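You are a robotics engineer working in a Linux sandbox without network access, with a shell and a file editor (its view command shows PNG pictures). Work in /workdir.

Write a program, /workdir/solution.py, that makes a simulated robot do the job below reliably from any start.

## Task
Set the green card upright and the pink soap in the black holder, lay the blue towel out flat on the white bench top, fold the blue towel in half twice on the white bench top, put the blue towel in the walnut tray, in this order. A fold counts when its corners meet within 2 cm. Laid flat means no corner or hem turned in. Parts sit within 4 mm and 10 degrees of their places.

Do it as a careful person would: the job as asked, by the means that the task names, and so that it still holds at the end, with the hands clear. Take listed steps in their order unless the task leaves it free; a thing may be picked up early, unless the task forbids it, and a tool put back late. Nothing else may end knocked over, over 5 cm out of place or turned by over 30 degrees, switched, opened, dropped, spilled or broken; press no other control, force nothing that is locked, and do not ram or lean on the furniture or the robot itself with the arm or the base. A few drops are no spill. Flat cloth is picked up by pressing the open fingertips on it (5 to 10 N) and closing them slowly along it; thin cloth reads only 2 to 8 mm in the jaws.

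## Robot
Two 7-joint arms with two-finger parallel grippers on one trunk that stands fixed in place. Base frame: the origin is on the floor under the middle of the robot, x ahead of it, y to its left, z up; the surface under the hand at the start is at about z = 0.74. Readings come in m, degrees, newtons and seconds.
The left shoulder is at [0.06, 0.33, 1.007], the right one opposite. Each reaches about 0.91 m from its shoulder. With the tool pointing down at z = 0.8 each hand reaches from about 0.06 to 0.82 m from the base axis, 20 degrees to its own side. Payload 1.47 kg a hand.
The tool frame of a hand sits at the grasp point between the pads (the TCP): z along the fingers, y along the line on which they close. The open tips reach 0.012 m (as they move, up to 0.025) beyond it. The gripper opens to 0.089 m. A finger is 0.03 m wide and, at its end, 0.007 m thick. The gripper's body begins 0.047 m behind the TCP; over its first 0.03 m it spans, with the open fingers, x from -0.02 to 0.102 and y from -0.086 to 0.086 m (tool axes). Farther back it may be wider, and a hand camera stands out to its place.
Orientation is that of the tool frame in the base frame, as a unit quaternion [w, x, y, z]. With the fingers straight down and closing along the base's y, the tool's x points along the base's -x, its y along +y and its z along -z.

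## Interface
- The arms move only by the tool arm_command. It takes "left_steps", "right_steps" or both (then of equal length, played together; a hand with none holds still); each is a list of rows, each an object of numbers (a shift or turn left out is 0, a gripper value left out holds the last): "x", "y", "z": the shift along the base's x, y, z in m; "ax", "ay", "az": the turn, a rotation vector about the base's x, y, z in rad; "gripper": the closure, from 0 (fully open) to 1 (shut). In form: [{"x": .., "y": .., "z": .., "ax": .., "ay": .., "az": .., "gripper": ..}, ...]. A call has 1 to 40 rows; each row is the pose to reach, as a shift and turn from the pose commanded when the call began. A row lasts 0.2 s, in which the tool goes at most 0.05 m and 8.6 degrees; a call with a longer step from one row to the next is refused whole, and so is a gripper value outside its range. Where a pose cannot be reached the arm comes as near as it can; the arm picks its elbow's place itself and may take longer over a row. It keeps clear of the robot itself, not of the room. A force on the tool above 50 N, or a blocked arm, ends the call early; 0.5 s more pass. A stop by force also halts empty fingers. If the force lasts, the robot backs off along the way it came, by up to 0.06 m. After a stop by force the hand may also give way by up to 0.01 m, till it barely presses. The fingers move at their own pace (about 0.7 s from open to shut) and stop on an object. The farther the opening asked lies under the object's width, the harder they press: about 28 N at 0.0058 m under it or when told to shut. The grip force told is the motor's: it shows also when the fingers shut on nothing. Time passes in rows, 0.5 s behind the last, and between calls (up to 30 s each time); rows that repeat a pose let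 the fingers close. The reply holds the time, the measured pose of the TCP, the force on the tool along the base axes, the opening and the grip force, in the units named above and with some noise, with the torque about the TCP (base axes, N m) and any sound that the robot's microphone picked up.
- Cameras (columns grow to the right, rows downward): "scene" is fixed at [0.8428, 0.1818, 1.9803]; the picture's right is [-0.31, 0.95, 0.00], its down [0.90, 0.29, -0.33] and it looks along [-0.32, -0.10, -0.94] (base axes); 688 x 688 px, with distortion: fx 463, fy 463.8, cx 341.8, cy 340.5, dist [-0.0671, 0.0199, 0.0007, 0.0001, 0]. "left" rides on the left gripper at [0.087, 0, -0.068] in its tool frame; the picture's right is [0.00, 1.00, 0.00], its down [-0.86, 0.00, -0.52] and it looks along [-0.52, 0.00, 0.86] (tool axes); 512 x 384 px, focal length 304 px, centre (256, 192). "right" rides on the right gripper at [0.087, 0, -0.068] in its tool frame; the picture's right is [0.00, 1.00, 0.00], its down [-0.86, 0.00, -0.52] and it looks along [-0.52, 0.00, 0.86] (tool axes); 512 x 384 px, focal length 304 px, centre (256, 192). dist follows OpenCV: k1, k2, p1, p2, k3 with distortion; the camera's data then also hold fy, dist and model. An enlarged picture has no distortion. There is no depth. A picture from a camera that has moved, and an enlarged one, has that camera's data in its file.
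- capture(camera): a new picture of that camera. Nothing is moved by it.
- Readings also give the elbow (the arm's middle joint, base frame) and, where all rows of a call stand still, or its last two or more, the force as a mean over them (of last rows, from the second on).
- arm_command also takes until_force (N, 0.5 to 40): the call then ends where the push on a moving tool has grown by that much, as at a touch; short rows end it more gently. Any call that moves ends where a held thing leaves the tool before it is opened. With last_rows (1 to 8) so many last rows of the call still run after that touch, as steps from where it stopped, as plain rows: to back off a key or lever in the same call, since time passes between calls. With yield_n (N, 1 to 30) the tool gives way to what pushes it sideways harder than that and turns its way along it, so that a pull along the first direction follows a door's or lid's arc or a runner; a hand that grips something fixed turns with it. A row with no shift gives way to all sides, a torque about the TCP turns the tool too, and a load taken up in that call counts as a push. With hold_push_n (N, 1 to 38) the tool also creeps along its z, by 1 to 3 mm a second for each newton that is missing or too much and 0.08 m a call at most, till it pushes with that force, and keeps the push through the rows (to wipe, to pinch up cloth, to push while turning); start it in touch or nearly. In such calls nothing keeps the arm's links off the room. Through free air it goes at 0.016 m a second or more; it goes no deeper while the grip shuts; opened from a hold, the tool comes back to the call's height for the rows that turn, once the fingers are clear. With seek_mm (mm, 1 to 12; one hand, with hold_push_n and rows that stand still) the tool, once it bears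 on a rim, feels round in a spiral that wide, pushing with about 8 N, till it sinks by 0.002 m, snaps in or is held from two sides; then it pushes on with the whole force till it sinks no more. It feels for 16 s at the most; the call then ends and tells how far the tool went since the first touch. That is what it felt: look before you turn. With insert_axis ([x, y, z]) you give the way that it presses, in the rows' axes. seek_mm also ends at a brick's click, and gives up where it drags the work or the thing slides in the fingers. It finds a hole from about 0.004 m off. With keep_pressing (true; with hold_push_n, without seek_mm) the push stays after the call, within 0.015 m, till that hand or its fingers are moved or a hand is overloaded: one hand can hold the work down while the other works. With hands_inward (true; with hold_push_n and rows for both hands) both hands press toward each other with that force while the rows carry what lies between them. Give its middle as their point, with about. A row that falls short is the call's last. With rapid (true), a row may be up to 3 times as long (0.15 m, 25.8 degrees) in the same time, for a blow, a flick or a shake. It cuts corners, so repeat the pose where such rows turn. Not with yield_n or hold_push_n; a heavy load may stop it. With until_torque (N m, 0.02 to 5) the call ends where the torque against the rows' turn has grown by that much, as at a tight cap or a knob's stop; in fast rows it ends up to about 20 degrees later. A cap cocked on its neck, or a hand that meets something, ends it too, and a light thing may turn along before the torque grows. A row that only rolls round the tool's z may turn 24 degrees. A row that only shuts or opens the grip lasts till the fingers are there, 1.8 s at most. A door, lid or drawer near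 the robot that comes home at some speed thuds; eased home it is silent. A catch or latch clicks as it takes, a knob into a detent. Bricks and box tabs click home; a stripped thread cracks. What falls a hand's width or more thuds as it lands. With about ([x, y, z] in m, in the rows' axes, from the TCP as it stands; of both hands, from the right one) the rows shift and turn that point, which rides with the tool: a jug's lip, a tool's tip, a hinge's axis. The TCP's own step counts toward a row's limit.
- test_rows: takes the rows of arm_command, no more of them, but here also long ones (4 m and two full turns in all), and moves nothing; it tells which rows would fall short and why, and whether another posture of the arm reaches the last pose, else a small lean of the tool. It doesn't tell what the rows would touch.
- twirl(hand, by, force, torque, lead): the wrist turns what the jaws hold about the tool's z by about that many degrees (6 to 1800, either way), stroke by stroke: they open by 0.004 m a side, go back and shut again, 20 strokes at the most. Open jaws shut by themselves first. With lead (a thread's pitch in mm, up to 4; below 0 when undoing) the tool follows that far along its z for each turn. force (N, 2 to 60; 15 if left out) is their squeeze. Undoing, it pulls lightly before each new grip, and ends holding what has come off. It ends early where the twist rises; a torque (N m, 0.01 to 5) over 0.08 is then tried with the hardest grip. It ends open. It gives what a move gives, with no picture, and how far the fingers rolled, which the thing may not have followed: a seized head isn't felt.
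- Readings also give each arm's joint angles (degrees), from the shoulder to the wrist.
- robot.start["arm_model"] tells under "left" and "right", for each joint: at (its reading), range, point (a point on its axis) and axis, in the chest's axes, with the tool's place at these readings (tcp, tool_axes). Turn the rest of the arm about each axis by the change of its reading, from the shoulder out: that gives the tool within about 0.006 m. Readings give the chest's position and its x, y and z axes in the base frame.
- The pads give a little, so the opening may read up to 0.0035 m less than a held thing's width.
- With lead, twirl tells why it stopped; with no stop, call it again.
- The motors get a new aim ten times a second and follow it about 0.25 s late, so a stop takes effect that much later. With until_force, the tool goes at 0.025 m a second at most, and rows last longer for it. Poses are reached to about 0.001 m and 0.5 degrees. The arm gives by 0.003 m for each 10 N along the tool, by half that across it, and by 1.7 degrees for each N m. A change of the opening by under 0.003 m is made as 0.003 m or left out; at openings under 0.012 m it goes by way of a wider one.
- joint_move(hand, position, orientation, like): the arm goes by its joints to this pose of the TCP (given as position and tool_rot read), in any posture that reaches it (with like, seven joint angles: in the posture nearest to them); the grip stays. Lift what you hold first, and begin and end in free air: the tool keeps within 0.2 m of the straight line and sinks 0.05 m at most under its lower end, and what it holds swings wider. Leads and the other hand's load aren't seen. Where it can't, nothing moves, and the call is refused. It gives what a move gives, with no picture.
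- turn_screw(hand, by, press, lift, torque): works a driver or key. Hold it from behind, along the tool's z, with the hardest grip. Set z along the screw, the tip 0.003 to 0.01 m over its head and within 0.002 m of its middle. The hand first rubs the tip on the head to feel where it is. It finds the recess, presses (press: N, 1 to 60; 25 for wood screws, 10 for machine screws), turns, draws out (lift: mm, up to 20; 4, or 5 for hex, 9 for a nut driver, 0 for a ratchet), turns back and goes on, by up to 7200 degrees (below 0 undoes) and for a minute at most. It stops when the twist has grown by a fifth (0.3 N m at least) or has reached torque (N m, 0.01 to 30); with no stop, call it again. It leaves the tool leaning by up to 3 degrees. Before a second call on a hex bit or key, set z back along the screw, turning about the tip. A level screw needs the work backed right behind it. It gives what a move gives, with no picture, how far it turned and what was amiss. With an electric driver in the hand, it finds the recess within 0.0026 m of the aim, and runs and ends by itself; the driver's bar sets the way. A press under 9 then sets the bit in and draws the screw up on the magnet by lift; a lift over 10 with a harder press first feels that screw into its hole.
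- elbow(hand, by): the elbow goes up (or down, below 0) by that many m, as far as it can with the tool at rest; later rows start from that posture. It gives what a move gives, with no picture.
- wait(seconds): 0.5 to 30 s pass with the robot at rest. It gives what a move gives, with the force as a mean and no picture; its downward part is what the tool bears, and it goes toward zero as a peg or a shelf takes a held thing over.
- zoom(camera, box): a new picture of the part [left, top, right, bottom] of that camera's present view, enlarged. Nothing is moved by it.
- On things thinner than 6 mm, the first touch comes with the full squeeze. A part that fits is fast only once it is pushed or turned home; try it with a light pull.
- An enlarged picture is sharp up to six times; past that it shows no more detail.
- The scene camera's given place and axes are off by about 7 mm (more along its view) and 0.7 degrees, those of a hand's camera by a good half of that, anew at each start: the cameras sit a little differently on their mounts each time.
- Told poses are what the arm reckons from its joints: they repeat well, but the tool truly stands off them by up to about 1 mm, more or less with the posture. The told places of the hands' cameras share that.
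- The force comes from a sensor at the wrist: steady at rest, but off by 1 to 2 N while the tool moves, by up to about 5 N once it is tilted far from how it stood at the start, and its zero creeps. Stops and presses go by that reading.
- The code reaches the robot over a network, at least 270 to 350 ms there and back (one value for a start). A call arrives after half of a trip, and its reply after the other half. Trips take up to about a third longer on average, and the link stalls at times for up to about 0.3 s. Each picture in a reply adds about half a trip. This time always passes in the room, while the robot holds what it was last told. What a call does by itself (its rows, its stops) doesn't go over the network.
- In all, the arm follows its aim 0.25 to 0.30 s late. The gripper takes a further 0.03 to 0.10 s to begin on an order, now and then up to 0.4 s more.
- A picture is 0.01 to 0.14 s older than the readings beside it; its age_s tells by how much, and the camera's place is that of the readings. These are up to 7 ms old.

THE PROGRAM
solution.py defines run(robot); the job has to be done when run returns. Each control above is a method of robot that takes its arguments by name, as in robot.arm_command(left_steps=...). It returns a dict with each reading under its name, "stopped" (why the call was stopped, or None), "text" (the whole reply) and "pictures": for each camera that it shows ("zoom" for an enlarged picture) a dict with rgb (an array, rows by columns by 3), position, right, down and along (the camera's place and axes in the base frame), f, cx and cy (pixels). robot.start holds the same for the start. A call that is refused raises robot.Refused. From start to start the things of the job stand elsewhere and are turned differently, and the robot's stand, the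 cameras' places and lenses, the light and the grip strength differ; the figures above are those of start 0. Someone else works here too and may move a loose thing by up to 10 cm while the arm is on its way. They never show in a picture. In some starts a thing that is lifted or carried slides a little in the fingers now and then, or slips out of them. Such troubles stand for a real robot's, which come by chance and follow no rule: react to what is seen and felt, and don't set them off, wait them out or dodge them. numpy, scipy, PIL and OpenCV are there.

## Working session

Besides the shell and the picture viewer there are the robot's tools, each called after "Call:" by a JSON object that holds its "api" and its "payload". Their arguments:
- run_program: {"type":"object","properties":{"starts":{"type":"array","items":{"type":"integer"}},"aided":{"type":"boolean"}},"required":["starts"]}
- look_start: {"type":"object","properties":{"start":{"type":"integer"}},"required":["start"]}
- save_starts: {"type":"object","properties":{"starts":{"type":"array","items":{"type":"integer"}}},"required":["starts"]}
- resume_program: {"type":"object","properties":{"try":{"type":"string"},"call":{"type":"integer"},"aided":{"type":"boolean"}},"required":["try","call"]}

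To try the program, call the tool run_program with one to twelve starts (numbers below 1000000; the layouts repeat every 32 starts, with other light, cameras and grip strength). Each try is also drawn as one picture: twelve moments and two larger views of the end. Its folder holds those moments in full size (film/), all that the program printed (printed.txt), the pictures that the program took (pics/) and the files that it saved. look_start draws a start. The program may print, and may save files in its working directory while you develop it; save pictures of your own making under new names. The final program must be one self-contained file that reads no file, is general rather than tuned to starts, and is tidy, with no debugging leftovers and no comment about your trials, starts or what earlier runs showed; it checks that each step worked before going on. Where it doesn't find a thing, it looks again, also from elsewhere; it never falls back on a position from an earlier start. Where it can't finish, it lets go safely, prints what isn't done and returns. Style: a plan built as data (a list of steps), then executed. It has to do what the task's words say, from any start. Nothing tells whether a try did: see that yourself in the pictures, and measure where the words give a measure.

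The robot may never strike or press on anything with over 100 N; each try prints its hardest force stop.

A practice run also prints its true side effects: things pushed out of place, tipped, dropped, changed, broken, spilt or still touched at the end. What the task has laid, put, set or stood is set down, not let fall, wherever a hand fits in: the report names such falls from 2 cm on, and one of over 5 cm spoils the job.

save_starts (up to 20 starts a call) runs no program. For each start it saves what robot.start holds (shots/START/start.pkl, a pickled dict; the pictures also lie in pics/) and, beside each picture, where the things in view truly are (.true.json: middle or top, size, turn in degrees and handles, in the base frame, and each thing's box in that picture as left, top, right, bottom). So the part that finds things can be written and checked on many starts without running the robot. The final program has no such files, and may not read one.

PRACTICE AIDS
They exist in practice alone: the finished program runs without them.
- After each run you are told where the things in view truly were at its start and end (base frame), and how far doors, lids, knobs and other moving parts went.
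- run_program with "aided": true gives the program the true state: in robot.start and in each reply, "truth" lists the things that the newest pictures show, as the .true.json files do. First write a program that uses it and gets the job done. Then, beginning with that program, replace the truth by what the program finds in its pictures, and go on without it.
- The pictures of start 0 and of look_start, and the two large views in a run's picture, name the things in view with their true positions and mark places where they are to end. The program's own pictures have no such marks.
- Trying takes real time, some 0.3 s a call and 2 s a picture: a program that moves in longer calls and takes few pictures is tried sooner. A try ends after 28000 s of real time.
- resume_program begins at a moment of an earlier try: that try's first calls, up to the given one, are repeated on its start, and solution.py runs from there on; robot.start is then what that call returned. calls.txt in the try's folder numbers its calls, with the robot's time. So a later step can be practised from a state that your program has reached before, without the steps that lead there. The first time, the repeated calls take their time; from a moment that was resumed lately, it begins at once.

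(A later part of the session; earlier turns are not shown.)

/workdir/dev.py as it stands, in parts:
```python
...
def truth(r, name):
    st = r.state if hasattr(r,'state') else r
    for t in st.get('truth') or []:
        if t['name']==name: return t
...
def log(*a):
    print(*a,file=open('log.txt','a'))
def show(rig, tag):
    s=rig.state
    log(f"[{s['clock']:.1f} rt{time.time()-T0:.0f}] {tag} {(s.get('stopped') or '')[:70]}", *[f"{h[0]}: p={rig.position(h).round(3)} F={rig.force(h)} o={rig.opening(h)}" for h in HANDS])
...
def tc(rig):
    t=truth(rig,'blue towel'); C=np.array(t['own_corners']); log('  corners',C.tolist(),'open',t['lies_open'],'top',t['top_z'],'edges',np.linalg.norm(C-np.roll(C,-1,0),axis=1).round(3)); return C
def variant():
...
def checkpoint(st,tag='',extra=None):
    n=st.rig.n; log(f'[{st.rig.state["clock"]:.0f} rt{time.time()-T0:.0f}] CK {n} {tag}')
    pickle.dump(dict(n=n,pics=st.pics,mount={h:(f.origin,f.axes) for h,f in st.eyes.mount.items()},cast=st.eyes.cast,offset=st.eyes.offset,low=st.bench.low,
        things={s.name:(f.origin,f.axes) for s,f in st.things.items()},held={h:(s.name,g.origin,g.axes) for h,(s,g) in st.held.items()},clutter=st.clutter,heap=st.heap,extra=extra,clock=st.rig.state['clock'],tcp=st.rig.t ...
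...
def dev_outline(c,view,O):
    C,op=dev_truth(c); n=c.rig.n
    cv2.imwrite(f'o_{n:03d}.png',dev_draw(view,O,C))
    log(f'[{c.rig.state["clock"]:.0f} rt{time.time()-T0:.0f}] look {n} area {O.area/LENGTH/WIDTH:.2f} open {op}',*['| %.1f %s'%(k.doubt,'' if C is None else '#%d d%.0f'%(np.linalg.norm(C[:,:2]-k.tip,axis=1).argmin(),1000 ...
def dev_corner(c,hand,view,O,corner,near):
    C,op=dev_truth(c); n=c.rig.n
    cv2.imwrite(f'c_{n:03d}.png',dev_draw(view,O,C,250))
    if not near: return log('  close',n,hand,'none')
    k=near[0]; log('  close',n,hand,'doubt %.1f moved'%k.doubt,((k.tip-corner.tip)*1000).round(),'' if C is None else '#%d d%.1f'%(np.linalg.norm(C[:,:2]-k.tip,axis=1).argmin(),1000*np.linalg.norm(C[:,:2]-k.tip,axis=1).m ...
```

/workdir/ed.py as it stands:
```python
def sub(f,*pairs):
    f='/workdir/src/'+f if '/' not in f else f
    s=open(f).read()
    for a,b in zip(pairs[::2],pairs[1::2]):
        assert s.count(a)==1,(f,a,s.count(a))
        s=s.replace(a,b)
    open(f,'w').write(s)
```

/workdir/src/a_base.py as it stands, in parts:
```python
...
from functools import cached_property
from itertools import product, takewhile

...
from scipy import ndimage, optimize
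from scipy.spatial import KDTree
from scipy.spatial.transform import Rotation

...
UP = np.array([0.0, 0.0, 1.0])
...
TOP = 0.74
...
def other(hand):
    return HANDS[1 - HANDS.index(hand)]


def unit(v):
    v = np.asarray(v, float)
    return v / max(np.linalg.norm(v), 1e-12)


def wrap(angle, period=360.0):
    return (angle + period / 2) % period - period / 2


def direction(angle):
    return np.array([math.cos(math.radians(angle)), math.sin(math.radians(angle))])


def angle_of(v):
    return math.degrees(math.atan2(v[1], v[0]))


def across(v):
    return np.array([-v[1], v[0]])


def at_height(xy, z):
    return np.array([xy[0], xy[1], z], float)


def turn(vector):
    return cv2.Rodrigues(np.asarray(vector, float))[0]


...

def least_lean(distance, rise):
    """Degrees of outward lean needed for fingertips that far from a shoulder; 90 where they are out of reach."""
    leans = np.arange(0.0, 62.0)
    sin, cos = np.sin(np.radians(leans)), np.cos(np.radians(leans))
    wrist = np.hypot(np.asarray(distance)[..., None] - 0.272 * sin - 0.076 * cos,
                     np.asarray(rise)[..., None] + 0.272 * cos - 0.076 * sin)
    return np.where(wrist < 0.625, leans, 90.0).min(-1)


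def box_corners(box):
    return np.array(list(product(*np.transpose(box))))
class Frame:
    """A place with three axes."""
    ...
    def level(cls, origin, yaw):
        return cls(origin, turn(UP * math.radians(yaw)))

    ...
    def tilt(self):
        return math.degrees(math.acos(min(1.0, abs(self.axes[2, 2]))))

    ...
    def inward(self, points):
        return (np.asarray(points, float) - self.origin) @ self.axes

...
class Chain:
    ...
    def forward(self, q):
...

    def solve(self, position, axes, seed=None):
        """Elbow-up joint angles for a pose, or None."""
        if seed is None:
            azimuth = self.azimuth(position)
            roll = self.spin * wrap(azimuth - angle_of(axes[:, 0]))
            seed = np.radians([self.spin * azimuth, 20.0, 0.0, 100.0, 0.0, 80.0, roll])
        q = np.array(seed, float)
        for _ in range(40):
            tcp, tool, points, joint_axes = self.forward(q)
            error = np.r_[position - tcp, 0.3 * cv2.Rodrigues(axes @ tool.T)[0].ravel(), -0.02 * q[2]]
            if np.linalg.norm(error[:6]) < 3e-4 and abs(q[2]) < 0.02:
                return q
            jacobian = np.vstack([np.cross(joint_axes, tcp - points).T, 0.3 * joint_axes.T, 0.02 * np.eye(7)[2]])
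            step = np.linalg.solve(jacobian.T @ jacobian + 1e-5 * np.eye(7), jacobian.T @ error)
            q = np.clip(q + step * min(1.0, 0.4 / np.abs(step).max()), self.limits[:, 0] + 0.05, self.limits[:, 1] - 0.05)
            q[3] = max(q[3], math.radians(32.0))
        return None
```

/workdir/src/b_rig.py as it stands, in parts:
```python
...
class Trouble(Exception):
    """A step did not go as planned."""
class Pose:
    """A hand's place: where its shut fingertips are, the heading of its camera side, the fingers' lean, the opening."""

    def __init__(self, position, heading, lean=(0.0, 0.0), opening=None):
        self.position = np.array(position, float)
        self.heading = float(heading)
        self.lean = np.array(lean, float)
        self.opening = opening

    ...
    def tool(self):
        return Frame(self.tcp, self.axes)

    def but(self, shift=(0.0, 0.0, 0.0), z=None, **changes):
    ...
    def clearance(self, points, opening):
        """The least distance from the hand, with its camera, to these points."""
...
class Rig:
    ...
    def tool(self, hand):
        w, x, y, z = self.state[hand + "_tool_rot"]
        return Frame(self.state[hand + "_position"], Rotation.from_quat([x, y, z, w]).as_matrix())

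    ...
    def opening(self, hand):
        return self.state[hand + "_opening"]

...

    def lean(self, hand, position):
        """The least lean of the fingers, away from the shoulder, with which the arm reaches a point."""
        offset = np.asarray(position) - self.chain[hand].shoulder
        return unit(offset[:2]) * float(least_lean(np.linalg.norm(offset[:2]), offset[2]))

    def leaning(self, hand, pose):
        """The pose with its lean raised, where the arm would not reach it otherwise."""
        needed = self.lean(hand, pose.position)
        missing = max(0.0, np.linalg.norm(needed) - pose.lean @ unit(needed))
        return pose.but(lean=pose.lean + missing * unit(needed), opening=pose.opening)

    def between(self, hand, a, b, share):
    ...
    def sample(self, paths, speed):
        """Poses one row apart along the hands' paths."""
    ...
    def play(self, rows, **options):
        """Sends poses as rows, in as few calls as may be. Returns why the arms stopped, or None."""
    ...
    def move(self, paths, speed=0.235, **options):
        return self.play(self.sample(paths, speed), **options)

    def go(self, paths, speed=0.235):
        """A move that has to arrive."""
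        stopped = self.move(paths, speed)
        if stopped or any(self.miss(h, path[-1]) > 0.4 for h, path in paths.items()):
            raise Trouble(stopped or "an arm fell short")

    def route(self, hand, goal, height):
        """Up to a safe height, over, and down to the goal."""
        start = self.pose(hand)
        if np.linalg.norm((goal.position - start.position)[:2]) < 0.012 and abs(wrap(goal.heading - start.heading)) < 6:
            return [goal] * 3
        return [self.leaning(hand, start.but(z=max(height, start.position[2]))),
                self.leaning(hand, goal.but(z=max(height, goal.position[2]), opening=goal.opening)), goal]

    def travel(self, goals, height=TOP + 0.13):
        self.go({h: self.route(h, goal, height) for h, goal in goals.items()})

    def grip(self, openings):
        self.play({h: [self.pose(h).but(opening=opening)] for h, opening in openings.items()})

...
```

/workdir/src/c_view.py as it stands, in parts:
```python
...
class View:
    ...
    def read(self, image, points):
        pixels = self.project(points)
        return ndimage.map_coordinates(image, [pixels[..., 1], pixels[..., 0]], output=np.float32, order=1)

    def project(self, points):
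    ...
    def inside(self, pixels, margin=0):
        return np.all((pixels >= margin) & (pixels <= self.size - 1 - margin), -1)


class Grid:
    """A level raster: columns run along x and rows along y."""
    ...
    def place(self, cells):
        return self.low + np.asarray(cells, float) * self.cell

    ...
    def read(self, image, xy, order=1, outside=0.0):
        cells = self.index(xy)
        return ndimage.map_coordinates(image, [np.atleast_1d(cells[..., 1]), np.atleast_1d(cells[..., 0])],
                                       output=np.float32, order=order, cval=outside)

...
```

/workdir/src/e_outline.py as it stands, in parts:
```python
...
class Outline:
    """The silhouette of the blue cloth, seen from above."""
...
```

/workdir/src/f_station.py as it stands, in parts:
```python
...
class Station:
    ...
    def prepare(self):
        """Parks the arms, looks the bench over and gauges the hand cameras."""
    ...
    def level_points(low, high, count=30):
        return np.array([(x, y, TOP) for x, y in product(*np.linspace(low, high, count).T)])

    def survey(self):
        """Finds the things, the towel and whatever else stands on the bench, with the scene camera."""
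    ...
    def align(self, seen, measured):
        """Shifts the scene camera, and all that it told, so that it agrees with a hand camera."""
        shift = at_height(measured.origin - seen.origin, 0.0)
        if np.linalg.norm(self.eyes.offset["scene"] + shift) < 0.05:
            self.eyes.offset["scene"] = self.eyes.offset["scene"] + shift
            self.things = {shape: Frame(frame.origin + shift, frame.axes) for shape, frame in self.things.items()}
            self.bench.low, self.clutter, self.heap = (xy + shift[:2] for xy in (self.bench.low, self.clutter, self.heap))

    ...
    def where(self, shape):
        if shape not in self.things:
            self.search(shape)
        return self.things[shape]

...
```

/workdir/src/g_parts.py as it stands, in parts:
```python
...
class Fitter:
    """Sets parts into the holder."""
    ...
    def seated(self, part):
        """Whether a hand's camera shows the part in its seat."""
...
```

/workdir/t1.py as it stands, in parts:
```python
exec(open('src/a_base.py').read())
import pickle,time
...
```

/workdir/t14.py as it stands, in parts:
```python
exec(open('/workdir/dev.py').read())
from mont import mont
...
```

View /workdir/v/a.png

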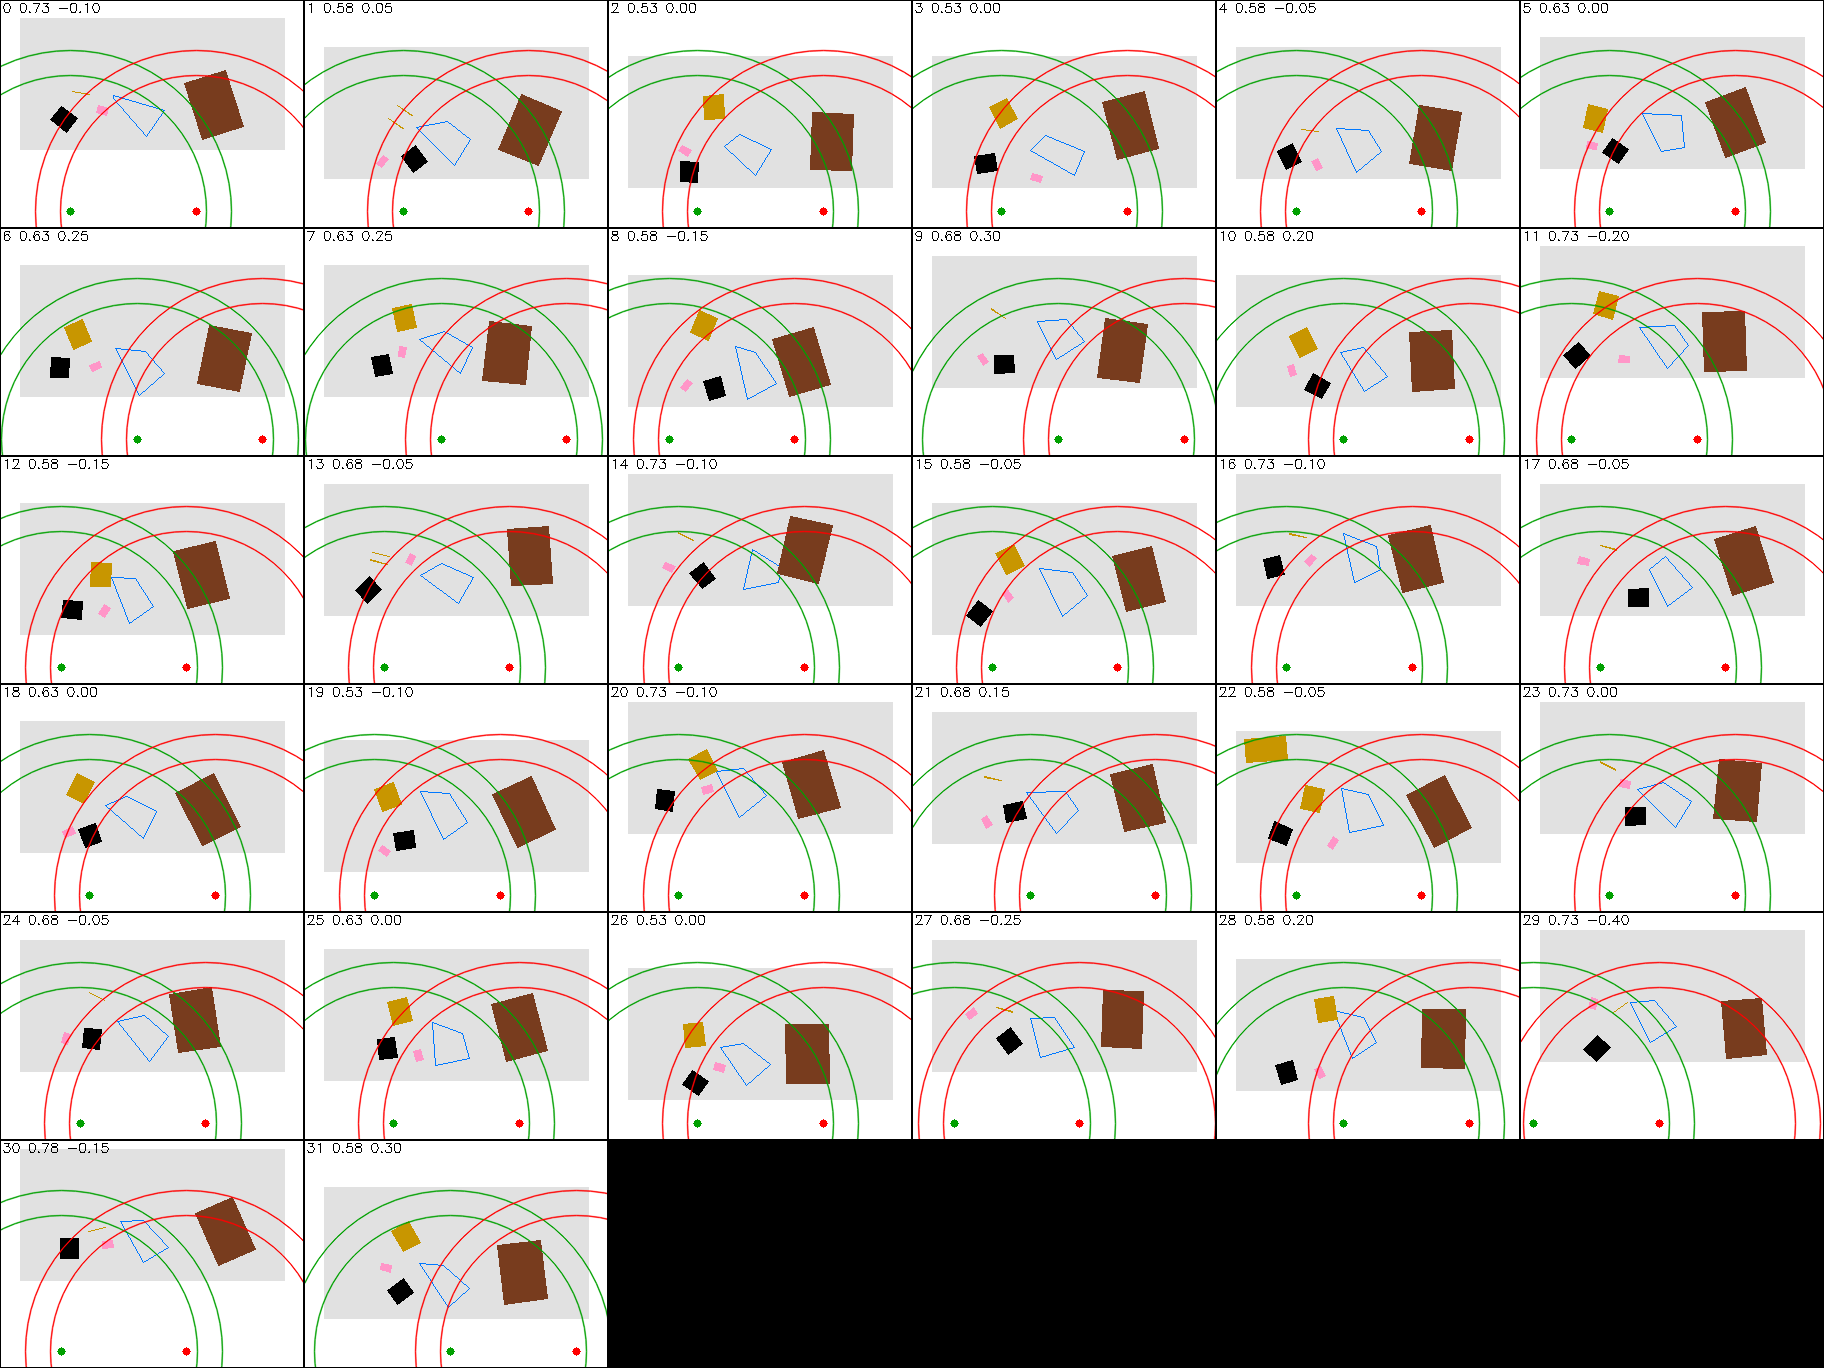

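```bash
cd /workdir; cp -r src /tmp/src_047; cat > e1.py <<'EOF'
from ed import sub
sub('a_base.py','''def least_lean(distance, rise):
    """Degrees of outward lean needed for fingertips that far from a shoulder; 90 where they are out of reach."""
    leans = np.arange(0.0, 62.0)
    sin, cos = np.sin(np.radians(leans)), np.cos(np.radians(leans))
    wrist = np.hypot(np.asarray(distance)[..., None] - 0.272 * sin - 0.076 * cos,
                     np.asarray(rise)[..., None] + 0.272 * cos - 0.076 * sin)
    return np.where(wrist < 0.625, leans, 90.0).min(-1)


''','',
'''    def solve(self, position''','''    def overreach(self, tips, leans):
        """By how much the arm is too short for fingertips at a place, with each of these leans of the fingers."""
        leans = np.radians(leans)
        size = np.linalg.norm(leans, axis=-1, keepdims=True)
        offset = tips - self.shoulder
        along = np.concatenate([leans * np.sinc(size / np.pi), -np.cos(size)], -1) @ offset
        return np.maximum(np.hypot(along - 0.272, np.sqrt(offset @ offset - along ** 2) - 0.076) - 0.625, 0.0)

    def solve(self, position''',
'from scipy.spatial import KDTree\n','from scipy.spatial import KDTree, distance_matrix\n')
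sub('b_rig.py','''    def lean(self, hand, position):
        """The least lean of the fingers, away from the shoulder, with which the arm reaches a point."""
        offset = np.asarray(position) - self.chain[hand].shoulder
        return unit(offset[:2]) * float(least_lean(np.linalg.norm(offset[:2]), offset[2]))

    def leaning(self, hand, pose):
        """The pose with its lean raised, where the arm would not reach it otherwise."""
        needed = self.lean(hand, pose.position)
        missing = max(0.0, np.linalg.norm(needed) - pose.lean @ unit(needed))
        return pose.but(lean=pose.lean + missing * unit(needed), opening=pose.opening)
''','''    def leaning(self, hand, pose, line=None):
        """The pose with the fingers swung outward, along `line` if given, as far as the arm needs to reach it."""
        outward = unit((pose.position - self.chain[hand].shoulder)[:2])
        way = outward if line is None else line * np.copysign(1.0, line @ outward)
        leans = pose.lean + np.arange(0.0, 56.0)[:, None] * way
        return pose.but(lean=leans[np.argmin(self.chain[hand].overreach(pose.position, leans))], opening=pose.opening)

    def gap(self, poses, forearms=True):
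        """The room between the arms, with these hands at these poses and any other where it is."""
        balls = []
        for hand, chain in self.chain.items():
            pose = poses.get(hand) or self.pose(hand)
            balls.append(np.column_stack([pose.tool.outward(Pose.BALLS[:, :3]), Pose.BALLS[:, 3]]))
            joints = chain.solve(pose.tcp, pose.axes) if forearms else None
            if joints is not None:
                elbow, wrist = chain.forward(joints)[2][[3, 5]]
                balls[-1] = np.vstack([balls[-1], np.insert(np.linspace(elbow, wrist, 8), 3, 0.06, axis=1)])
        return (distance_matrix(balls[0][:, :3], balls[1][:, :3]) - balls[0][:, 3:] - balls[1][:, 3]).min()
''',
'''    def __init__(self, position, heading, lean=(0.0, 0.0), opening=None):''','''    BALLS = np.array([(0.0, 0.0, 0.0, 0.03), (0.0, -0.03, -0.05, 0.03), (0.0, 0.03, -0.05, 0.03), (0.085, 0.0, -0.07, 0.03),
                      (0.0, 0.0, -0.1, 0.05), (0.0, 0.0, -0.17, 0.055), (0.0, 0.0, -0.24, 0.06)])

    def __init__(self, position, heading, lean=(0.0, 0.0), opening=None):''',
'''        return self.play(self.sample(paths, speed), **options)
''','''        rows = self.sample(paths, speed)
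        room = min(self.gap(dict(zip(rows, poses)), False) for poses in zip(*rows.values()))
        if room < min(0.005, self.gap({}, False) - 0.002):
            return "the hands would meet"
        return self.play(rows, **options)
''',
'''self.leaning(hand, goal.but(z=max(height, goal.position[2]), opening=goal.opening)), goal]''',
'''self.leaning(hand, goal.but(z=max(height, goal.position[2]), opening=goal.opening)), goal]''',
'''        start = self.pose(hand)
        if np.linalg''','''        start, goal = self.pose(hand), self.leaning(hand, goal)
        if np.linalg''')
EOF
python3 e1.py; grep -n "\.lean(\|least_lean" src/*.py
cat > src/h_cloth.py <<'EOF'


# ---------------------------------------------------------------- handling cloth

SIDE = {"left": 1, "right": -1}


class Pinch:
    """Where and how cloth is taken. The fingers close across `hem`, which points from the grip along the held edge."""

    def __init__(self, place, hem, opening=0.04, force=6.0, tilt=(0.0, 0.0)):
        self.place, self.hem = np.array(place, float), np.array(hem, float)
        self.opening, self.force, self.tilt = opening, force, np.array(tilt, float)

    @classmethod
    def at(cls, corner, along):
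        """Across the one of a corner's hems that runs nearest to `along`."""
        hem, side = sorted(corner.edges, key=lambda edge: -edge @ along)
        return cls(corner.tip + 0.019 * hem + 0.014 * side, hem)


class Cloth:
    """Sees, pinches, carries and lays the towel."""

    def __init__(self, station):
        self.station, self.rig, self.eyes = station, station.rig, station.eyes
        self.holding = station.pinching
        self.centre = None

    def park(self, but=(), back=0.0):
        self.station.park([h for h in HANDS if h not in self.holding and h not in but], back)

    def look(self):
        """The towel's silhouette in the scene camera, with the free hands out of the way."""
        self.park()
        for _ in range(3):
            if self.centre is None:
                self.centre = self.find()
            view = self.eyes.look("scene", self.station.level_points(self.centre - 0.27, self.centre + 0.27, 2))
            outline = Outline(view, self.centre, 0.36)
            dev_outline(self, view, outline)  # DEV
            if outline.area < 0.008:
                self.centre = None
                continue
            self.centre = (outline.border.min(0) + outline.border.max(0)) / 2
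            if view.inside(view.project(np.insert(outline.border, 2, TOP, axis=1)), 3).mean() > 0.97:
                break
        if self.centre is None:
            raise Trouble("the blue towel is not to be seen")
        self.station.heap = outline.points[::9]
        return outline

    def find(self):
        bench = self.station.bench
        for back in (0.0, 0.1):
            self.park(back=back)
            outline = Outline(self.eyes.look("scene"), (bench.low + bench.high) / 2, 0.72)
            if outline.area > 0.008:
                return outline.points.mean(0)
        raise Trouble("the blue towel is not to be seen")

    def site(self, length, width, reaches, overhang=0.0, yaws=range(-45, 46, 5)):
        """The best place for a rectangle of cloth, whose near end may overhang, after its cost. Each of `reaches` is a
        hand, a point of the rectangle, and how far from the shoulder that point should lie at most."""
        station, bench = self.station, self.station.bench
        grid = Grid(bench.low - 0.4, bench.high + 0.2, 0.005)
        cells = grid.places(np.ones(grid.shape, bool))
        hard = KDTree(station.obstacles([TRAY])[:, :2]).query(cells, distance_upper_bound=0.2)[0]
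        tray = np.abs(station.where(TRAY).inward(np.insert(cells, 2, TOP, axis=1))[:, :2]) - TRAY.size[:2] / 2
        room = np.minimum(hard - 0.008, tray.max(1)).reshape(grid.shape).astype(np.float32)
        rim = np.array([(x, y) for x, y in product(np.linspace(-1, 1, 17), np.linspace(-1, 1, 13))
                        if max(abs(x), abs(y)) == 1 or y == 0]) * [length / 2, width / 2]
        centres = bench.low + np.array(list(product(np.arange(0.0, 0.42, 0.01), np.arange(0.3, 1.05, 0.01))))
        options = []
        for yaw in yaws:
            axes = turn(UP * math.radians(yaw))[:2, :2]
            points = centres[:, None] + rim @ axes.T
            space = grid.read(room, points).min(1)
            margin = bench.margin(points[:, rim[:, 0] >= overhang - length / 2]).min(1)
            cost = (30 * np.maximum(0.012 - space, 0) + 3 * np.maximum(0.06 - space, 0) + 0.003 * abs(yaw)
                    + 30 * np.maximum(0.02 - margin, 0) + 4 * np.maximum(0.25 - points[..., 0].min(1), 0))
            for hand, point, limit in reaches:
                reach = np.linalg.norm(centres + axes @ point - self.rig.chain[hand].shoulder[:2], axis=1)
                cost += 2 * np.maximum(reach - limit + 0.1, 0) + 20 * np.maximum(reach - limit, 0)
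            options.append((cost.min(), yaw, centres[cost.argmin()]))
        cost, yaw, centre = min(options, key=lambda option: option[0])
        log('  site', length, round(width, 2), round(cost, 2), yaw, centre.round(2))  # DEV
        return cost, Frame.level(at_height(centre, TOP), yaw)

    def pose_for(self, hand, pinch, facing):
        """The open fingertips just over the cloth, both equally high unless the pinch has a tilt."""
        pose = Pose(at_height(pinch.place, TOP + 0.008), angle_of(pinch.hem) + facing, pinch.tilt, pinch.opening)
        pose = self.rig.leaning(hand, pose, pinch.hem)
        return pose.but(UP * 0.012 * abs(pose.axes[2, 0]), opening=pinch.opening)

    def effort(self, hand, pose):
        roll = abs(self.rig.roll(hand, pose))
        return (roll / 180 + 0.3 * max(roll - 160, 0) + 10 * (roll > 172) + (np.linalg.norm(pose.lean) / 14) ** 2
                + 2000 * self.rig.chain[hand].overreach(pose.position, pose.lean))

    def approach(self, hand, pinch):
        """The better way round for the hand at a pinch, after its cost; above 10 it is not to be had."""
        options, obstacles = [], self.station.obstacles()
        for facing in (180, 0):
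            pose = self.pose_for(hand, pinch, facing)
            cost = (self.effort(hand, pose) + (facing == 0) + 1500 * max(0.008 - pose.clearance(obstacles, pinch.opening), 0)
                    + 500 * max(0.022 - self.station.bench.margin(pinch.place), 0))
            if other(hand) in self.holding:
                cost += 250 * max(0.05 - min(self.rig.gap({hand: pose.but(UP * z)}) for z in (0.0, 0.11)), 0)
            options.append((cost, facing))
        return min(options)

    def close_look(self, hand, corner, z=TOP + 0.005):
        """A corner as the hand's camera shows it, or None where it is not near its expected place."""
        view = self.eyes.look(hand, self.station.level_points(corner.tip - 0.075, corner.tip + 0.075, 2))
        outline = Outline(view, corner.tip, 0.1, z)
        near = [c for c in outline.corners if np.linalg.norm(c.tip - corner.tip) < 0.035 and c.inward @ corner.inward > 0.85]
        dev_corner(self, hand, view, outline, corner, near)  # DEV
        return near[0] if near else None

    def hover(self, pinches, facings):
        self.park(but=pinches)
        self.rig.travel({h: self.pose_for(h, p, facings[h]).but(z=TOP + 0.1, opening=p.opening) for h, p in pinches.items()})

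    def take_corners(self, corners, hems):
        """Hovers over corners, looks at them closely and pinches each across a hem. Returns them as last seen."""
        pinches = {h: Pinch.at(corner, hems[h]) for h, corner in corners.items()}
        facings = {h: self.approach(h, pinch)[1] for h, pinch in pinches.items()}
        self.hover(pinches, facings)
        closer = {h: self.close_look(h, corner) for h, corner in corners.items()}
        if not all(closer.values()):
            raise Trouble("a corner of the towel is not where it was")
        self.pinch({h: Pinch.at(corner, hems[h]) for h, corner in closer.items()}, facings)
        return closer

    def pinch(self, pinches, facings, feel=False):
        """Lowers the open fingertips, presses them on the cloth and closes them slowly."""
        poses = {h: self.pose_for(h, pinch, facings[h]) for h, pinch in pinches.items()}
        above = {h: self.rig.leaning(h, pose.but(z=TOP + 0.06, opening=pose.opening)) for h, pose in poses.items()}
        self.rig.go({h: [above[h]] + [poses[h]] * (not feel) for h in poses}, 0.12)
        if feel:
            self.rig.move({h: [pose] for h, pose in poses.items()}, 0.025, until_force=3)
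        rows = {h: [self.rig.pose(h).but(opening=p.opening * share) for share in (1, 1, 1, 1, 0.75, 0.5, 0.25, 0)]
                for h, p in pinches.items()}
        self.holding.update(facings)
        self.rig.play(rows, hold_push_n=max(p.force for p in pinches.values()))
        show(self.rig, 'pinched lean %s' % [round(np.linalg.norm(p.lean)) for p in poses.values()])  # DEV
        self.check_grips()

    def empty_hands(self):
        return [h for h in self.holding if self.rig.opening(h) < 0.0018]

    def check_grips(self):
        if self.empty_hands():
            raise Trouble("the fingers hold no cloth")

    def let_go(self, hands, opening=0.04):
        poses = {h: self.rig.pose(h) for h in hands}
        for hand in poses:
            self.holding.pop(hand, None)
        if poses:
            self.rig.move({h: [pose.but(opening=opening)] * 3 + [self.rig.leaning(h, pose.but(z=max(TOP + 0.13, pose.position[2])))]
                           for h, pose in poses.items()}, 0.18)

    def put_down(self):
        """Lowers whatever cloth is held onto free bench and lets go of it."""
        self.let_go(self.empty_hands())
        self.park()
        if self.holding and (self.edge()[0][2] > TOP + 0.05 or self.station.bench.margin(self.edge()[0]) < 0.02):
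            site = self.site(0.3, 0.3, [(h, (0.05, SIDE[h] * 0.1), 0.68) for h in self.holding])[1]
            span = 0.2 * (len(self.holding) - 1)
            self.raise_grips()
            self.carry([(site.outward((x, 0.0, z)), site.yaw, span) for x, z in ((0.05, self.edge()[0][2] - TOP), (-0.05, 0.035))])
        self.let_go(self.holding)

    def hold(self, middle, yaw, span, twist=0.0):
        """The holding hands' poses for an edge with that middle and span, square to the direction `yaw`."""
        poses = {}
        for hand, facing in self.holding.items():
            position = middle + at_height(SIDE[hand] * span / 2 * across(direction(yaw)), 0.0)
            pose = Pose(position, yaw - 90 * SIDE[hand] + facing + twist)
            roll = self.rig.roll(hand, pose)
            poses[hand] = self.rig.leaning(hand, pose.but(heading=pose.heading - roll + np.clip(roll, -155, 155)))
        return poses

    def edge(self):
        """The middle, direction and span of what the hands hold."""
        places = [self.rig.position(h) for h in HANDS if h in self.holding]
        line = places[0] - places[-1]
        return np.mean(places, 0), wrap(angle_of(line) - 90), np.linalg.norm(line[:2])

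    def carry(self, stops, speed=0.2, twist=0.0):
        """Takes what is held through these stops: each a middle, a direction and a span."""
        (middle, yaw, span), path = self.edge(), []
        yaw = yaw if len(self.holding) == 2 else stops[0][1]
        for next_middle, next_yaw, next_span in stops:
            swing = next_yaw - yaw
            count = math.ceil(max(np.linalg.norm(next_middle - middle) / 0.08, abs(swing) / 20, 1))
            path += [self.hold(middle + share * (next_middle - middle), yaw + share * swing,
                               span + share * (next_span - span), twist) for share in np.linspace(0, 1, count + 1)[1:]]
            middle, yaw, span = next_middle, next_yaw, next_span
        self.rig.go({h: [poses[h] for poses in path] for h in self.holding}, speed)
        self.check_grips()

    def raise_grips(self, z=TOP + 0.11):
        self.rig.go({h: [self.rig.leaning(h, self.rig.pose(h).but(z=max(z, self.rig.position(h)[2])))] for h in self.holding}, 0.15)
        self.check_grips()

    def stretch(self, limit):
        """Draws the hands apart till the cloth is taut. Returns the span."""
        middle, yaw, _ = self.edge()
        stopped = self.rig.move({h: [pose] for h, pose in self.hold(middle, yaw, limit).items()}, 0.02, until_force=2)
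        show(self.rig, f'stretched {self.edge()[2]:.3f}')  # DEV
        self.check_grips()
        return self.edge()[2] if stopped else limit
EOF
cat > src/i_flat.py <<'EOF'


# ---------------------------------------------------------------- laying the towel out

class Spreader:
    """Lays the towel out flat: it finds its way to the two corners of a short hem, lifts them and draws the rest out."""

    def __init__(self, cloth):
        self.cloth, self.rig, self.station = cloth, cloth.rig, cloth.station
        self.twists = cycle((0, 70, -70, 180))
        self.doubts, self.failed = {}, []

    @cached_property
    def flat_site(self):
        reaches = [(h, (end * (LENGTH / 2 - 0.02), SIDE[h] * 0.13), limit)
                   for h in HANDS for end, limit in ((1, 0.83), (-1, 0.74))]
        return self.cloth.site(LENGTH, WIDTH, reaches)[1]

    def cost(self, hand, corner, along):
        tried = sum(np.linalg.norm(place - corner.tip) < 0.012 for place in self.failed)
        return self.cloth.approach(hand, Pinch.at(corner, along))[0] + corner.doubt + 3 * tried

    def take(self, corners, hems):
        self.failed += [corner.tip for corner in corners.values()]
        self.doubts.update({h: corner.doubt for h, corner in corners.items()})
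        self.doubts.update({h: corner.doubt for h, corner in self.cloth.take_corners(corners, hems).items()})
        self.cloth.raise_grips()
        self.failed.clear()

    def take_hem(self, outline):
        """Takes two free corners that a whole short hem joins, if there are such."""
        options = []
        for left, right in product([c for c in outline.corners if c.doubt < 2.5], repeat=2):
            line = right.tip - left.tip
            along = unit(line)
            if 0.25 < np.linalg.norm(line) < 0.315 and min((left.edges @ along).max(), (right.edges @ -along).max()) > 0.94:
                cost = self.cost("left", left, along) + self.cost("right", right, -along) + 5 * (1 + along[1])
                options.append((cost, {"left": left, "right": right}, {"left": along, "right": -along}))
        cost, corners, hems = min(options, key=lambda option: option[0], default=(99, None, None))
        if cost < 16:
            self.take(corners, hems)
        return cost < 16

    def take_first(self, outline):
        """Takes a free corner, if it can be with the hand that has the longer way to the towel's place."""
        far = {h: np.linalg.norm((self.flat_site.origin - self.rig.chain[h].shoulder)[:2]) for h in HANDS}
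        options = [(self.cost(h, c, hem) + 10 * max(far[other(h)] - far[h], 0), h, c, hem)
                   for h in HANDS for c in outline.corners for hem in c.edges]
        cost, hand, corner, hem = min(options, key=lambda option: option[0], default=(99, None, None, None))
        if cost < 10:
            self.take({hand: corner}, {hand: hem})
        return cost < 10

    def take_second(self):
        """Takes another corner with the free hand, best one that a short hem joins to the held one."""
        anchor, = self.cloth.holding
        hand, held, options = other(anchor), self.rig.position(anchor)[:2], []
        for corner in self.cloth.look().corners:
            span = np.linalg.norm(held - corner.tip)
            for hem in corner.edges if span > 0.16 and corner.doubt < 5 else []:
                joined = hem @ unit(held - corner.tip) > 0.85
                options.append((self.cost(hand, corner, hem) + corner.doubt + 2 * (not joined) + 4 * (span > 0.31), corner, hem))
        cost, corner, hem = min(options, key=lambda option: option[0], default=(99, None, None))
        log('  second', round(cost, 1), [round(o[0], 1) for o in options])  # DEV
        if cost < 17:
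            self.take({hand: corner}, {hand: hem})

    def haul(self, outline):
        """Draws the heap to where both hands get at it, and so also changes its shape."""
        goal = self.cloth.site(0.34, 0.34, [(h, (0.1, 0.0), 0.68) for h in HANDS])[1].origin[:2]
        depth = ndimage.distance_transform_edt(outline.mask) * outline.grid.cell
        places = outline.grid.places((depth > 0.025) & (depth < 0.035))
        middle = outline.points.mean(0)
        way = goal - middle if np.linalg.norm(goal - middle) > 0.05 else direction(np.random.uniform(0, 360)) * 0.08
        pinches = [Pinch(places[np.argmax(places @ way)], direction(angle), 0.06) for angle in (0, 45, 90, 135)]
        _, facing, hand, pinch = min([(*self.cloth.approach(h, p), h, p) for h in HANDS for p in pinches], key=lambda o: o[0])
        self.cloth.hover({hand: pinch}, {hand: facing})
        self.cloth.pinch({hand: pinch}, {hand: facing}, feel=True)
        pose = self.rig.pose(hand).but(lean=(0.0, 0.0))
        self.rig.go({hand: [self.rig.leaning(hand, pose.but(at_height(way * share, 0.0), z=TOP + z))
                            for share, z in ((0.1, 0.07), (0.9, 0.07), (1.0, 0.03))]}, 0.15)
        self.cloth.let_go([hand])

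    def trail(self):
        """Lets the towel hang from one corner and draws it out towards the robot."""
        anchor, = self.cloth.holding
        reaches = [(anchor, (0.22, 0.0), 0.72), (other(anchor), (0.22, 0.0), 0.74), (anchor, (-0.25, 0.0), 0.55)]
        site = self.cloth.site(0.5, 0.26, reaches, 0.18, SIDE[anchor] * np.arange(-45, 21, 5))[1]
        self.cloth.park()
        self.cloth.raise_grips()
        stops = [(0.19, 0.55), (0.22, 0.5), (-0.2, 0.08), (-0.25, 0.04)]
        self.cloth.carry([(site.outward((x, 0.0, z)), site.yaw, 0.0) for x, z in stops], twist=next(self.twists) * -SIDE[anchor])
        self.cloth.centre = site.origin[:2]

    def hang(self):
        """Lifts the two held corners and finds out how far apart they are."""
        span = float(np.clip(self.cloth.edge()[2] - 0.02, 0.2, 0.36))
        self.cloth.carry([(self.flat_site.outward((-0.1, 0.0, 0.45)), self.flat_site.yaw, span)])
        return self.cloth.stretch(0.52)

    def lay_wide(self, span):
        """Lays a long hem or a diagonal down, so that the other corners show, and keeps one end of it."""
        options = []
        for hand, width in product(HANDS, {span - 0.01, min(span, 0.34), min(span, 0.28)}):
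            reaches = [(h, (0.15, SIDE[h] * width / 2), 0.76) for h in HANDS] + [(other(hand), (0.13, SIDE[hand] * width / 2), 0.76)]
            cost, site = self.cloth.site(0.31, width + 0.05, reaches, 0.02, range(-40, 41, 10))
            options.append((cost + 4 * (span - width) + 0.5 * max(self.doubts[hand] - 1.5, 0), hand, width, site))
        _, hand, width, site = min(options, key=lambda option: option[0])
        stops = [(0.13, 0.38), (0.15, 0.3), (-0.09, 0.06), (-0.14, 0.02)]
        self.cloth.carry([(site.outward((x, 0.0, z)), site.yaw, width) for x, z in stops])
        self.cloth.centre = site.origin[:2]
        self.cloth.let_go([other(hand)])

    def draw_out(self, span):
        """Draws the towel, held by a short hem, away from the robot onto the bench."""
        site, end = self.flat_site, LENGTH / 2 - 0.02
        stops = [(end - 0.46, 0.45), (end - 0.45, 0.41), (end - 0.07, 0.05), (end, 0.014)]
        self.cloth.carry([(site.outward((x, 0.0, z)), site.yaw, span - 0.004) for x, z in stops])
        self.cloth.let_go(HANDS)
        self.cloth.centre = site.origin[:2]

    def advance(self):
        """One move towards a flat towel, by what the hands hold. Returns whether it ended with the towel drawn out."""
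        if not self.cloth.holding:
            outline = self.cloth.look()
            if not self.take_hem(outline) and not self.take_first(outline):
                self.haul(outline)
        elif len(self.cloth.holding) == 1:
            self.trail()
            self.take_second()
        else:
            span = self.hang()
            if 0.22 < span < 0.285:
                self.draw_out(span)
                return True
            self.lay_wide(span)
            self.take_second()
        return False

    def spread(self):
        for _ in range(8):
            try:
                if self.advance():
                    return
            except Trouble as trouble:
                show(self.rig, f'trouble {trouble}')  # DEV
                self.cloth.let_go(self.cloth.empty_hands())
        raise Trouble("no short hem of the towel could be taken")
EOF
sed -i 's/from itertools import product, takewhile/from itertools import cycle, product, takewhile/' src/a_base.py
cat > solution.py <<'EOF'
exec(open('/workdir/dev.py').read())
def run(robot):
    try:
        st,fresh=station(robot)
        if fresh:
          st.prepare(); F=Fitter(st)
          for part in (CARD_PART,SOAP_PART):
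            for k in range(3):
              try: F.place(part)
              except Trouble as e:
                log('TROUBLE',e); st.held.clear(); st.rig.grip({h:0.07 for h in HANDS}); st.things.pop(part.shape,None); continue
              ok=F.seated(part)
              if ok: break
          holder=st.things[HOLDER]; st.survey(); st.align(st.things[HOLDER],holder); checkpoint(st,'parts done')
        c=Cloth(st); S=Spreader(c)
        for k in range(3):
            try: S.spread()
            except Trouble as e:
                show(st.rig,'TROUBLE '+str(e)); c.put_down(); continue
            c.look(); tc(st.rig); checkpoint(st,'spread')
            if truth(st.rig,'blue towel')['lies_open']>0.985: break
    except Exception: log(traceback.format_exc())
EOF
python3 -c "exec(open('dev.py').read())"
```

```text
(no output)
```

Call:
{"api": "run_program", "payload": {"starts": [52,57,35,41], "aided": true}}

```text
start 52: the program ran to its end; ended at 360 s after 140 calls; force stops 0; side effects: gt towel is still touched; picture: runs/048_start52/film.png
truly, at the start (base frame, m): black holder middle [0.561, 0.403, 0.755], turned -7.0 degrees; green card middle [0.711, 0.18, 0.783], turned -61.0 degrees; pink soap middle [0.618, 0.18, 0.749], turned 106.0 degrees; blue towel middle [0.609, -0.021, 0.759], its own corners [[0.548, -0.031, 0.743], [0.651, -0.124, 0.743], [0.712, 0.13, 0.744], [0.472, 0.008, 0.743]], 34% lying open; white bench top top [0.729, -0.1, 0.74], turned -90.0 degrees; tray top [0.643, -0.368, 0.745], turned -74.0 degrees
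truly, at the end (base frame, m): black holder middle [0.561, 0.403, 0.755], turned -7.0 degrees; green card middle [0.565, 0.435, 0.791], turned -7.0 degrees; pink soap middle [0.56, 0.386, 0.765], turned -7.0 degrees; blue towel middle [0.529, 0.015, 0.755], its own corners [[0.636, 0.053, 0.744], [0.359, 0.093, 0.755], [0.564, -0.162, 0.803], [0.578, -0.136, 0.746]], 40% lying open; white bench top top [0.729, -0.1, 0.74], turned -90.0 degrees; tray top [0.643, -0.368, 0.745], turned -74.0 degrees; walnut tray middle [0.643, -0.368, 0.752], turned -74.0 degrees; cream card middle [0.748, 0.201, 0.783], turned -61.0 degrees; oak card rack middle [0.748, 0.201, 0.751], turned -61.0 degrees; red card middle [0.784, 0.221, 0.783], turned -61.0 degrees

start 57: the program ran to its end; ended at 212 s after 92 calls; force stops 0; side effects: none; picture: runs/048_start57/film.png
truly, at the start (base frame, m): black holder middle [0.454, 0.364, 0.755], turned 7.0 degrees; green card middle [0.608, 0.286, 0.783], turned -75.0 degrees; pink soap middle [0.418, 0.2, 0.749], turned -164.0 degrees; blue towel middle [0.457, 0.03, 0.761], its own corners [[0.387, 0.034, 0.743], [0.47, -0.077, 0.743], [0.591, 0.126, 0.743], [0.344, 0.035, 0.766]], 28% lying open; white bench top top [0.629, 0.0, 0.74], turned -90.0 degrees; tray top [0.563, -0.332, 0.745], turned -75.0 degrees; cream card middle [0.648, 0.297, 0.783], turned -75.0 degrees; oak card rack middle [0.649, 0.297, 0.751], turned -75.0 degrees; red card middle [0.689, 0.309, 0.783], turned -75.0 degrees; walnut tray middle [0.563, -0.332, 0.752], turned -75.0 degrees
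truly, at the end (base frame, m): black holder middle [0.454, 0.364, 0.755], turned 7.0 degrees; green card middle [0.45, 0.398, 0.791], turned 7.0 degrees; pink soap middle [0.456, 0.346, 0.765], turned -173.0 degrees; blue towel middle [0.544, 0.021, 0.743], its own corners [[0.326, 0.172, 0.743], [0.323, -0.125, 0.743], [0.761, -0.13, 0.743], [0.77, 0.159, 0.743]], 99% lying open; white bench top top [0.629, 0.0, 0.74], turned -90.0 degrees; tray top [0.563, -0.332, 0.745], turned -75.0 degrees; walnut tray middle [0.563, -0.332, 0.752], turned -75.0 degrees

start 35: the program ran to its end; ended at 276 s after 111 calls; force stops 0; side effects: none; picture: runs/048_start35/film.png
truly, at the start (base frame, m): black holder middle [0.313, 0.413, 0.755], turned -81.0 degrees; green card middle [0.54, 0.301, 0.783], turned -61.0 degrees; pink soap middle [0.235, 0.146, 0.749], turned -107.0 degrees; blue towel middle [0.361, 0.008, 0.759], its own corners [[0.292, -0.026, 0.743], [0.427, -0.08, 0.743], [0.383, 0.181, 0.744], [0.25, -0.053, 0.768]], 30% lying open; white bench top top [0.529, 0.0, 0.74], turned -90.0 degrees; tray top [0.512, -0.349, 0.745], turned -76.0 degrees; cream card middle [0.577, 0.321, 0.783], turned -61.0 degrees; red card middle [0.613, 0.341, 0.783], turned -61.0 degrees; oak card rack middle [0.577, 0.321, 0.751], turned -61.0 degrees; walnut tray middle [0.512, -0.349, 0.752], turned -76.0 degrees
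truly, at the end (base frame, m): black holder middle [0.313, 0.413, 0.755], turned -81.0 degrees; green card middle [0.345, 0.417, 0.791], turned 99.0 degrees; pink soap middle [0.296, 0.411, 0.765], turned -80.0 degrees; blue towel middle [0.48, 0.033, 0.743], its own corners [[0.309, 0.199, 0.743], [0.28, -0.098, 0.743], [0.686, -0.132, 0.745], [0.711, 0.157, 0.751]], 96% lying open; white bench top top [0.529, 0.0, 0.74], turned -90.0 degrees; tray top [0.512, -0.349, 0.745], turned -76.0 degrees; walnut tray middle [0.512, -0.349, 0.752], turned -76.0 degrees; cream card middle [0.577, 0.321, 0.783], turned -61.0 degrees; red card middle [0.613, 0.341, 0.783], turned -61.0 degrees; oak card rack middle [0.577, 0.321, 0.751], turned -61.0 degrees

start 41: the program ran to its end; ended at 560 s after 190 calls; force stops 0; side effects: none; picture: runs/048_start41/film.png
truly, at the start (base frame, m): black holder middle [0.455, 0.616, 0.755], turned -88.0 degrees; green card middle [0.721, 0.648, 0.783], turned -125.0 degrees; pink soap middle [0.482, 0.729, 0.749], turned -147.0 degrees; blue towel middle [0.595, 0.305, 0.762], its own corners [[0.529, 0.284, 0.743], [0.642, 0.208, 0.743], [0.679, 0.441, 0.743], [0.498, 0.257, 0.777]], 27% lying open; white bench top top [0.679, 0.3, 0.74], turned -90.0 degrees; tray top [0.526, -0.005, 0.745], turned -98.0 degrees; walnut tray middle [0.526, -0.005, 0.752], turned -98.0 degrees
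truly, at the end (base frame, m): black holder middle [0.455, 0.616, 0.755], turned -88.0 degrees; green card middle [0.484, 0.617, 0.791], turned -88.0 degrees; pink soap middle [0.436, 0.616, 0.765], turned -88.0 degrees; blue towel middle [0.599, 0.275, 0.743], its own corners [[0.786, 0.095, 0.743], [0.846, 0.379, 0.745], [0.409, 0.46, 0.743], [0.355, 0.168, 0.749]], 100% lying open; white bench top top [0.679, 0.3, 0.74], turned -90.0 degrees; tray top [0.525, -0.005, 0.745], turned -98.0 degrees
```

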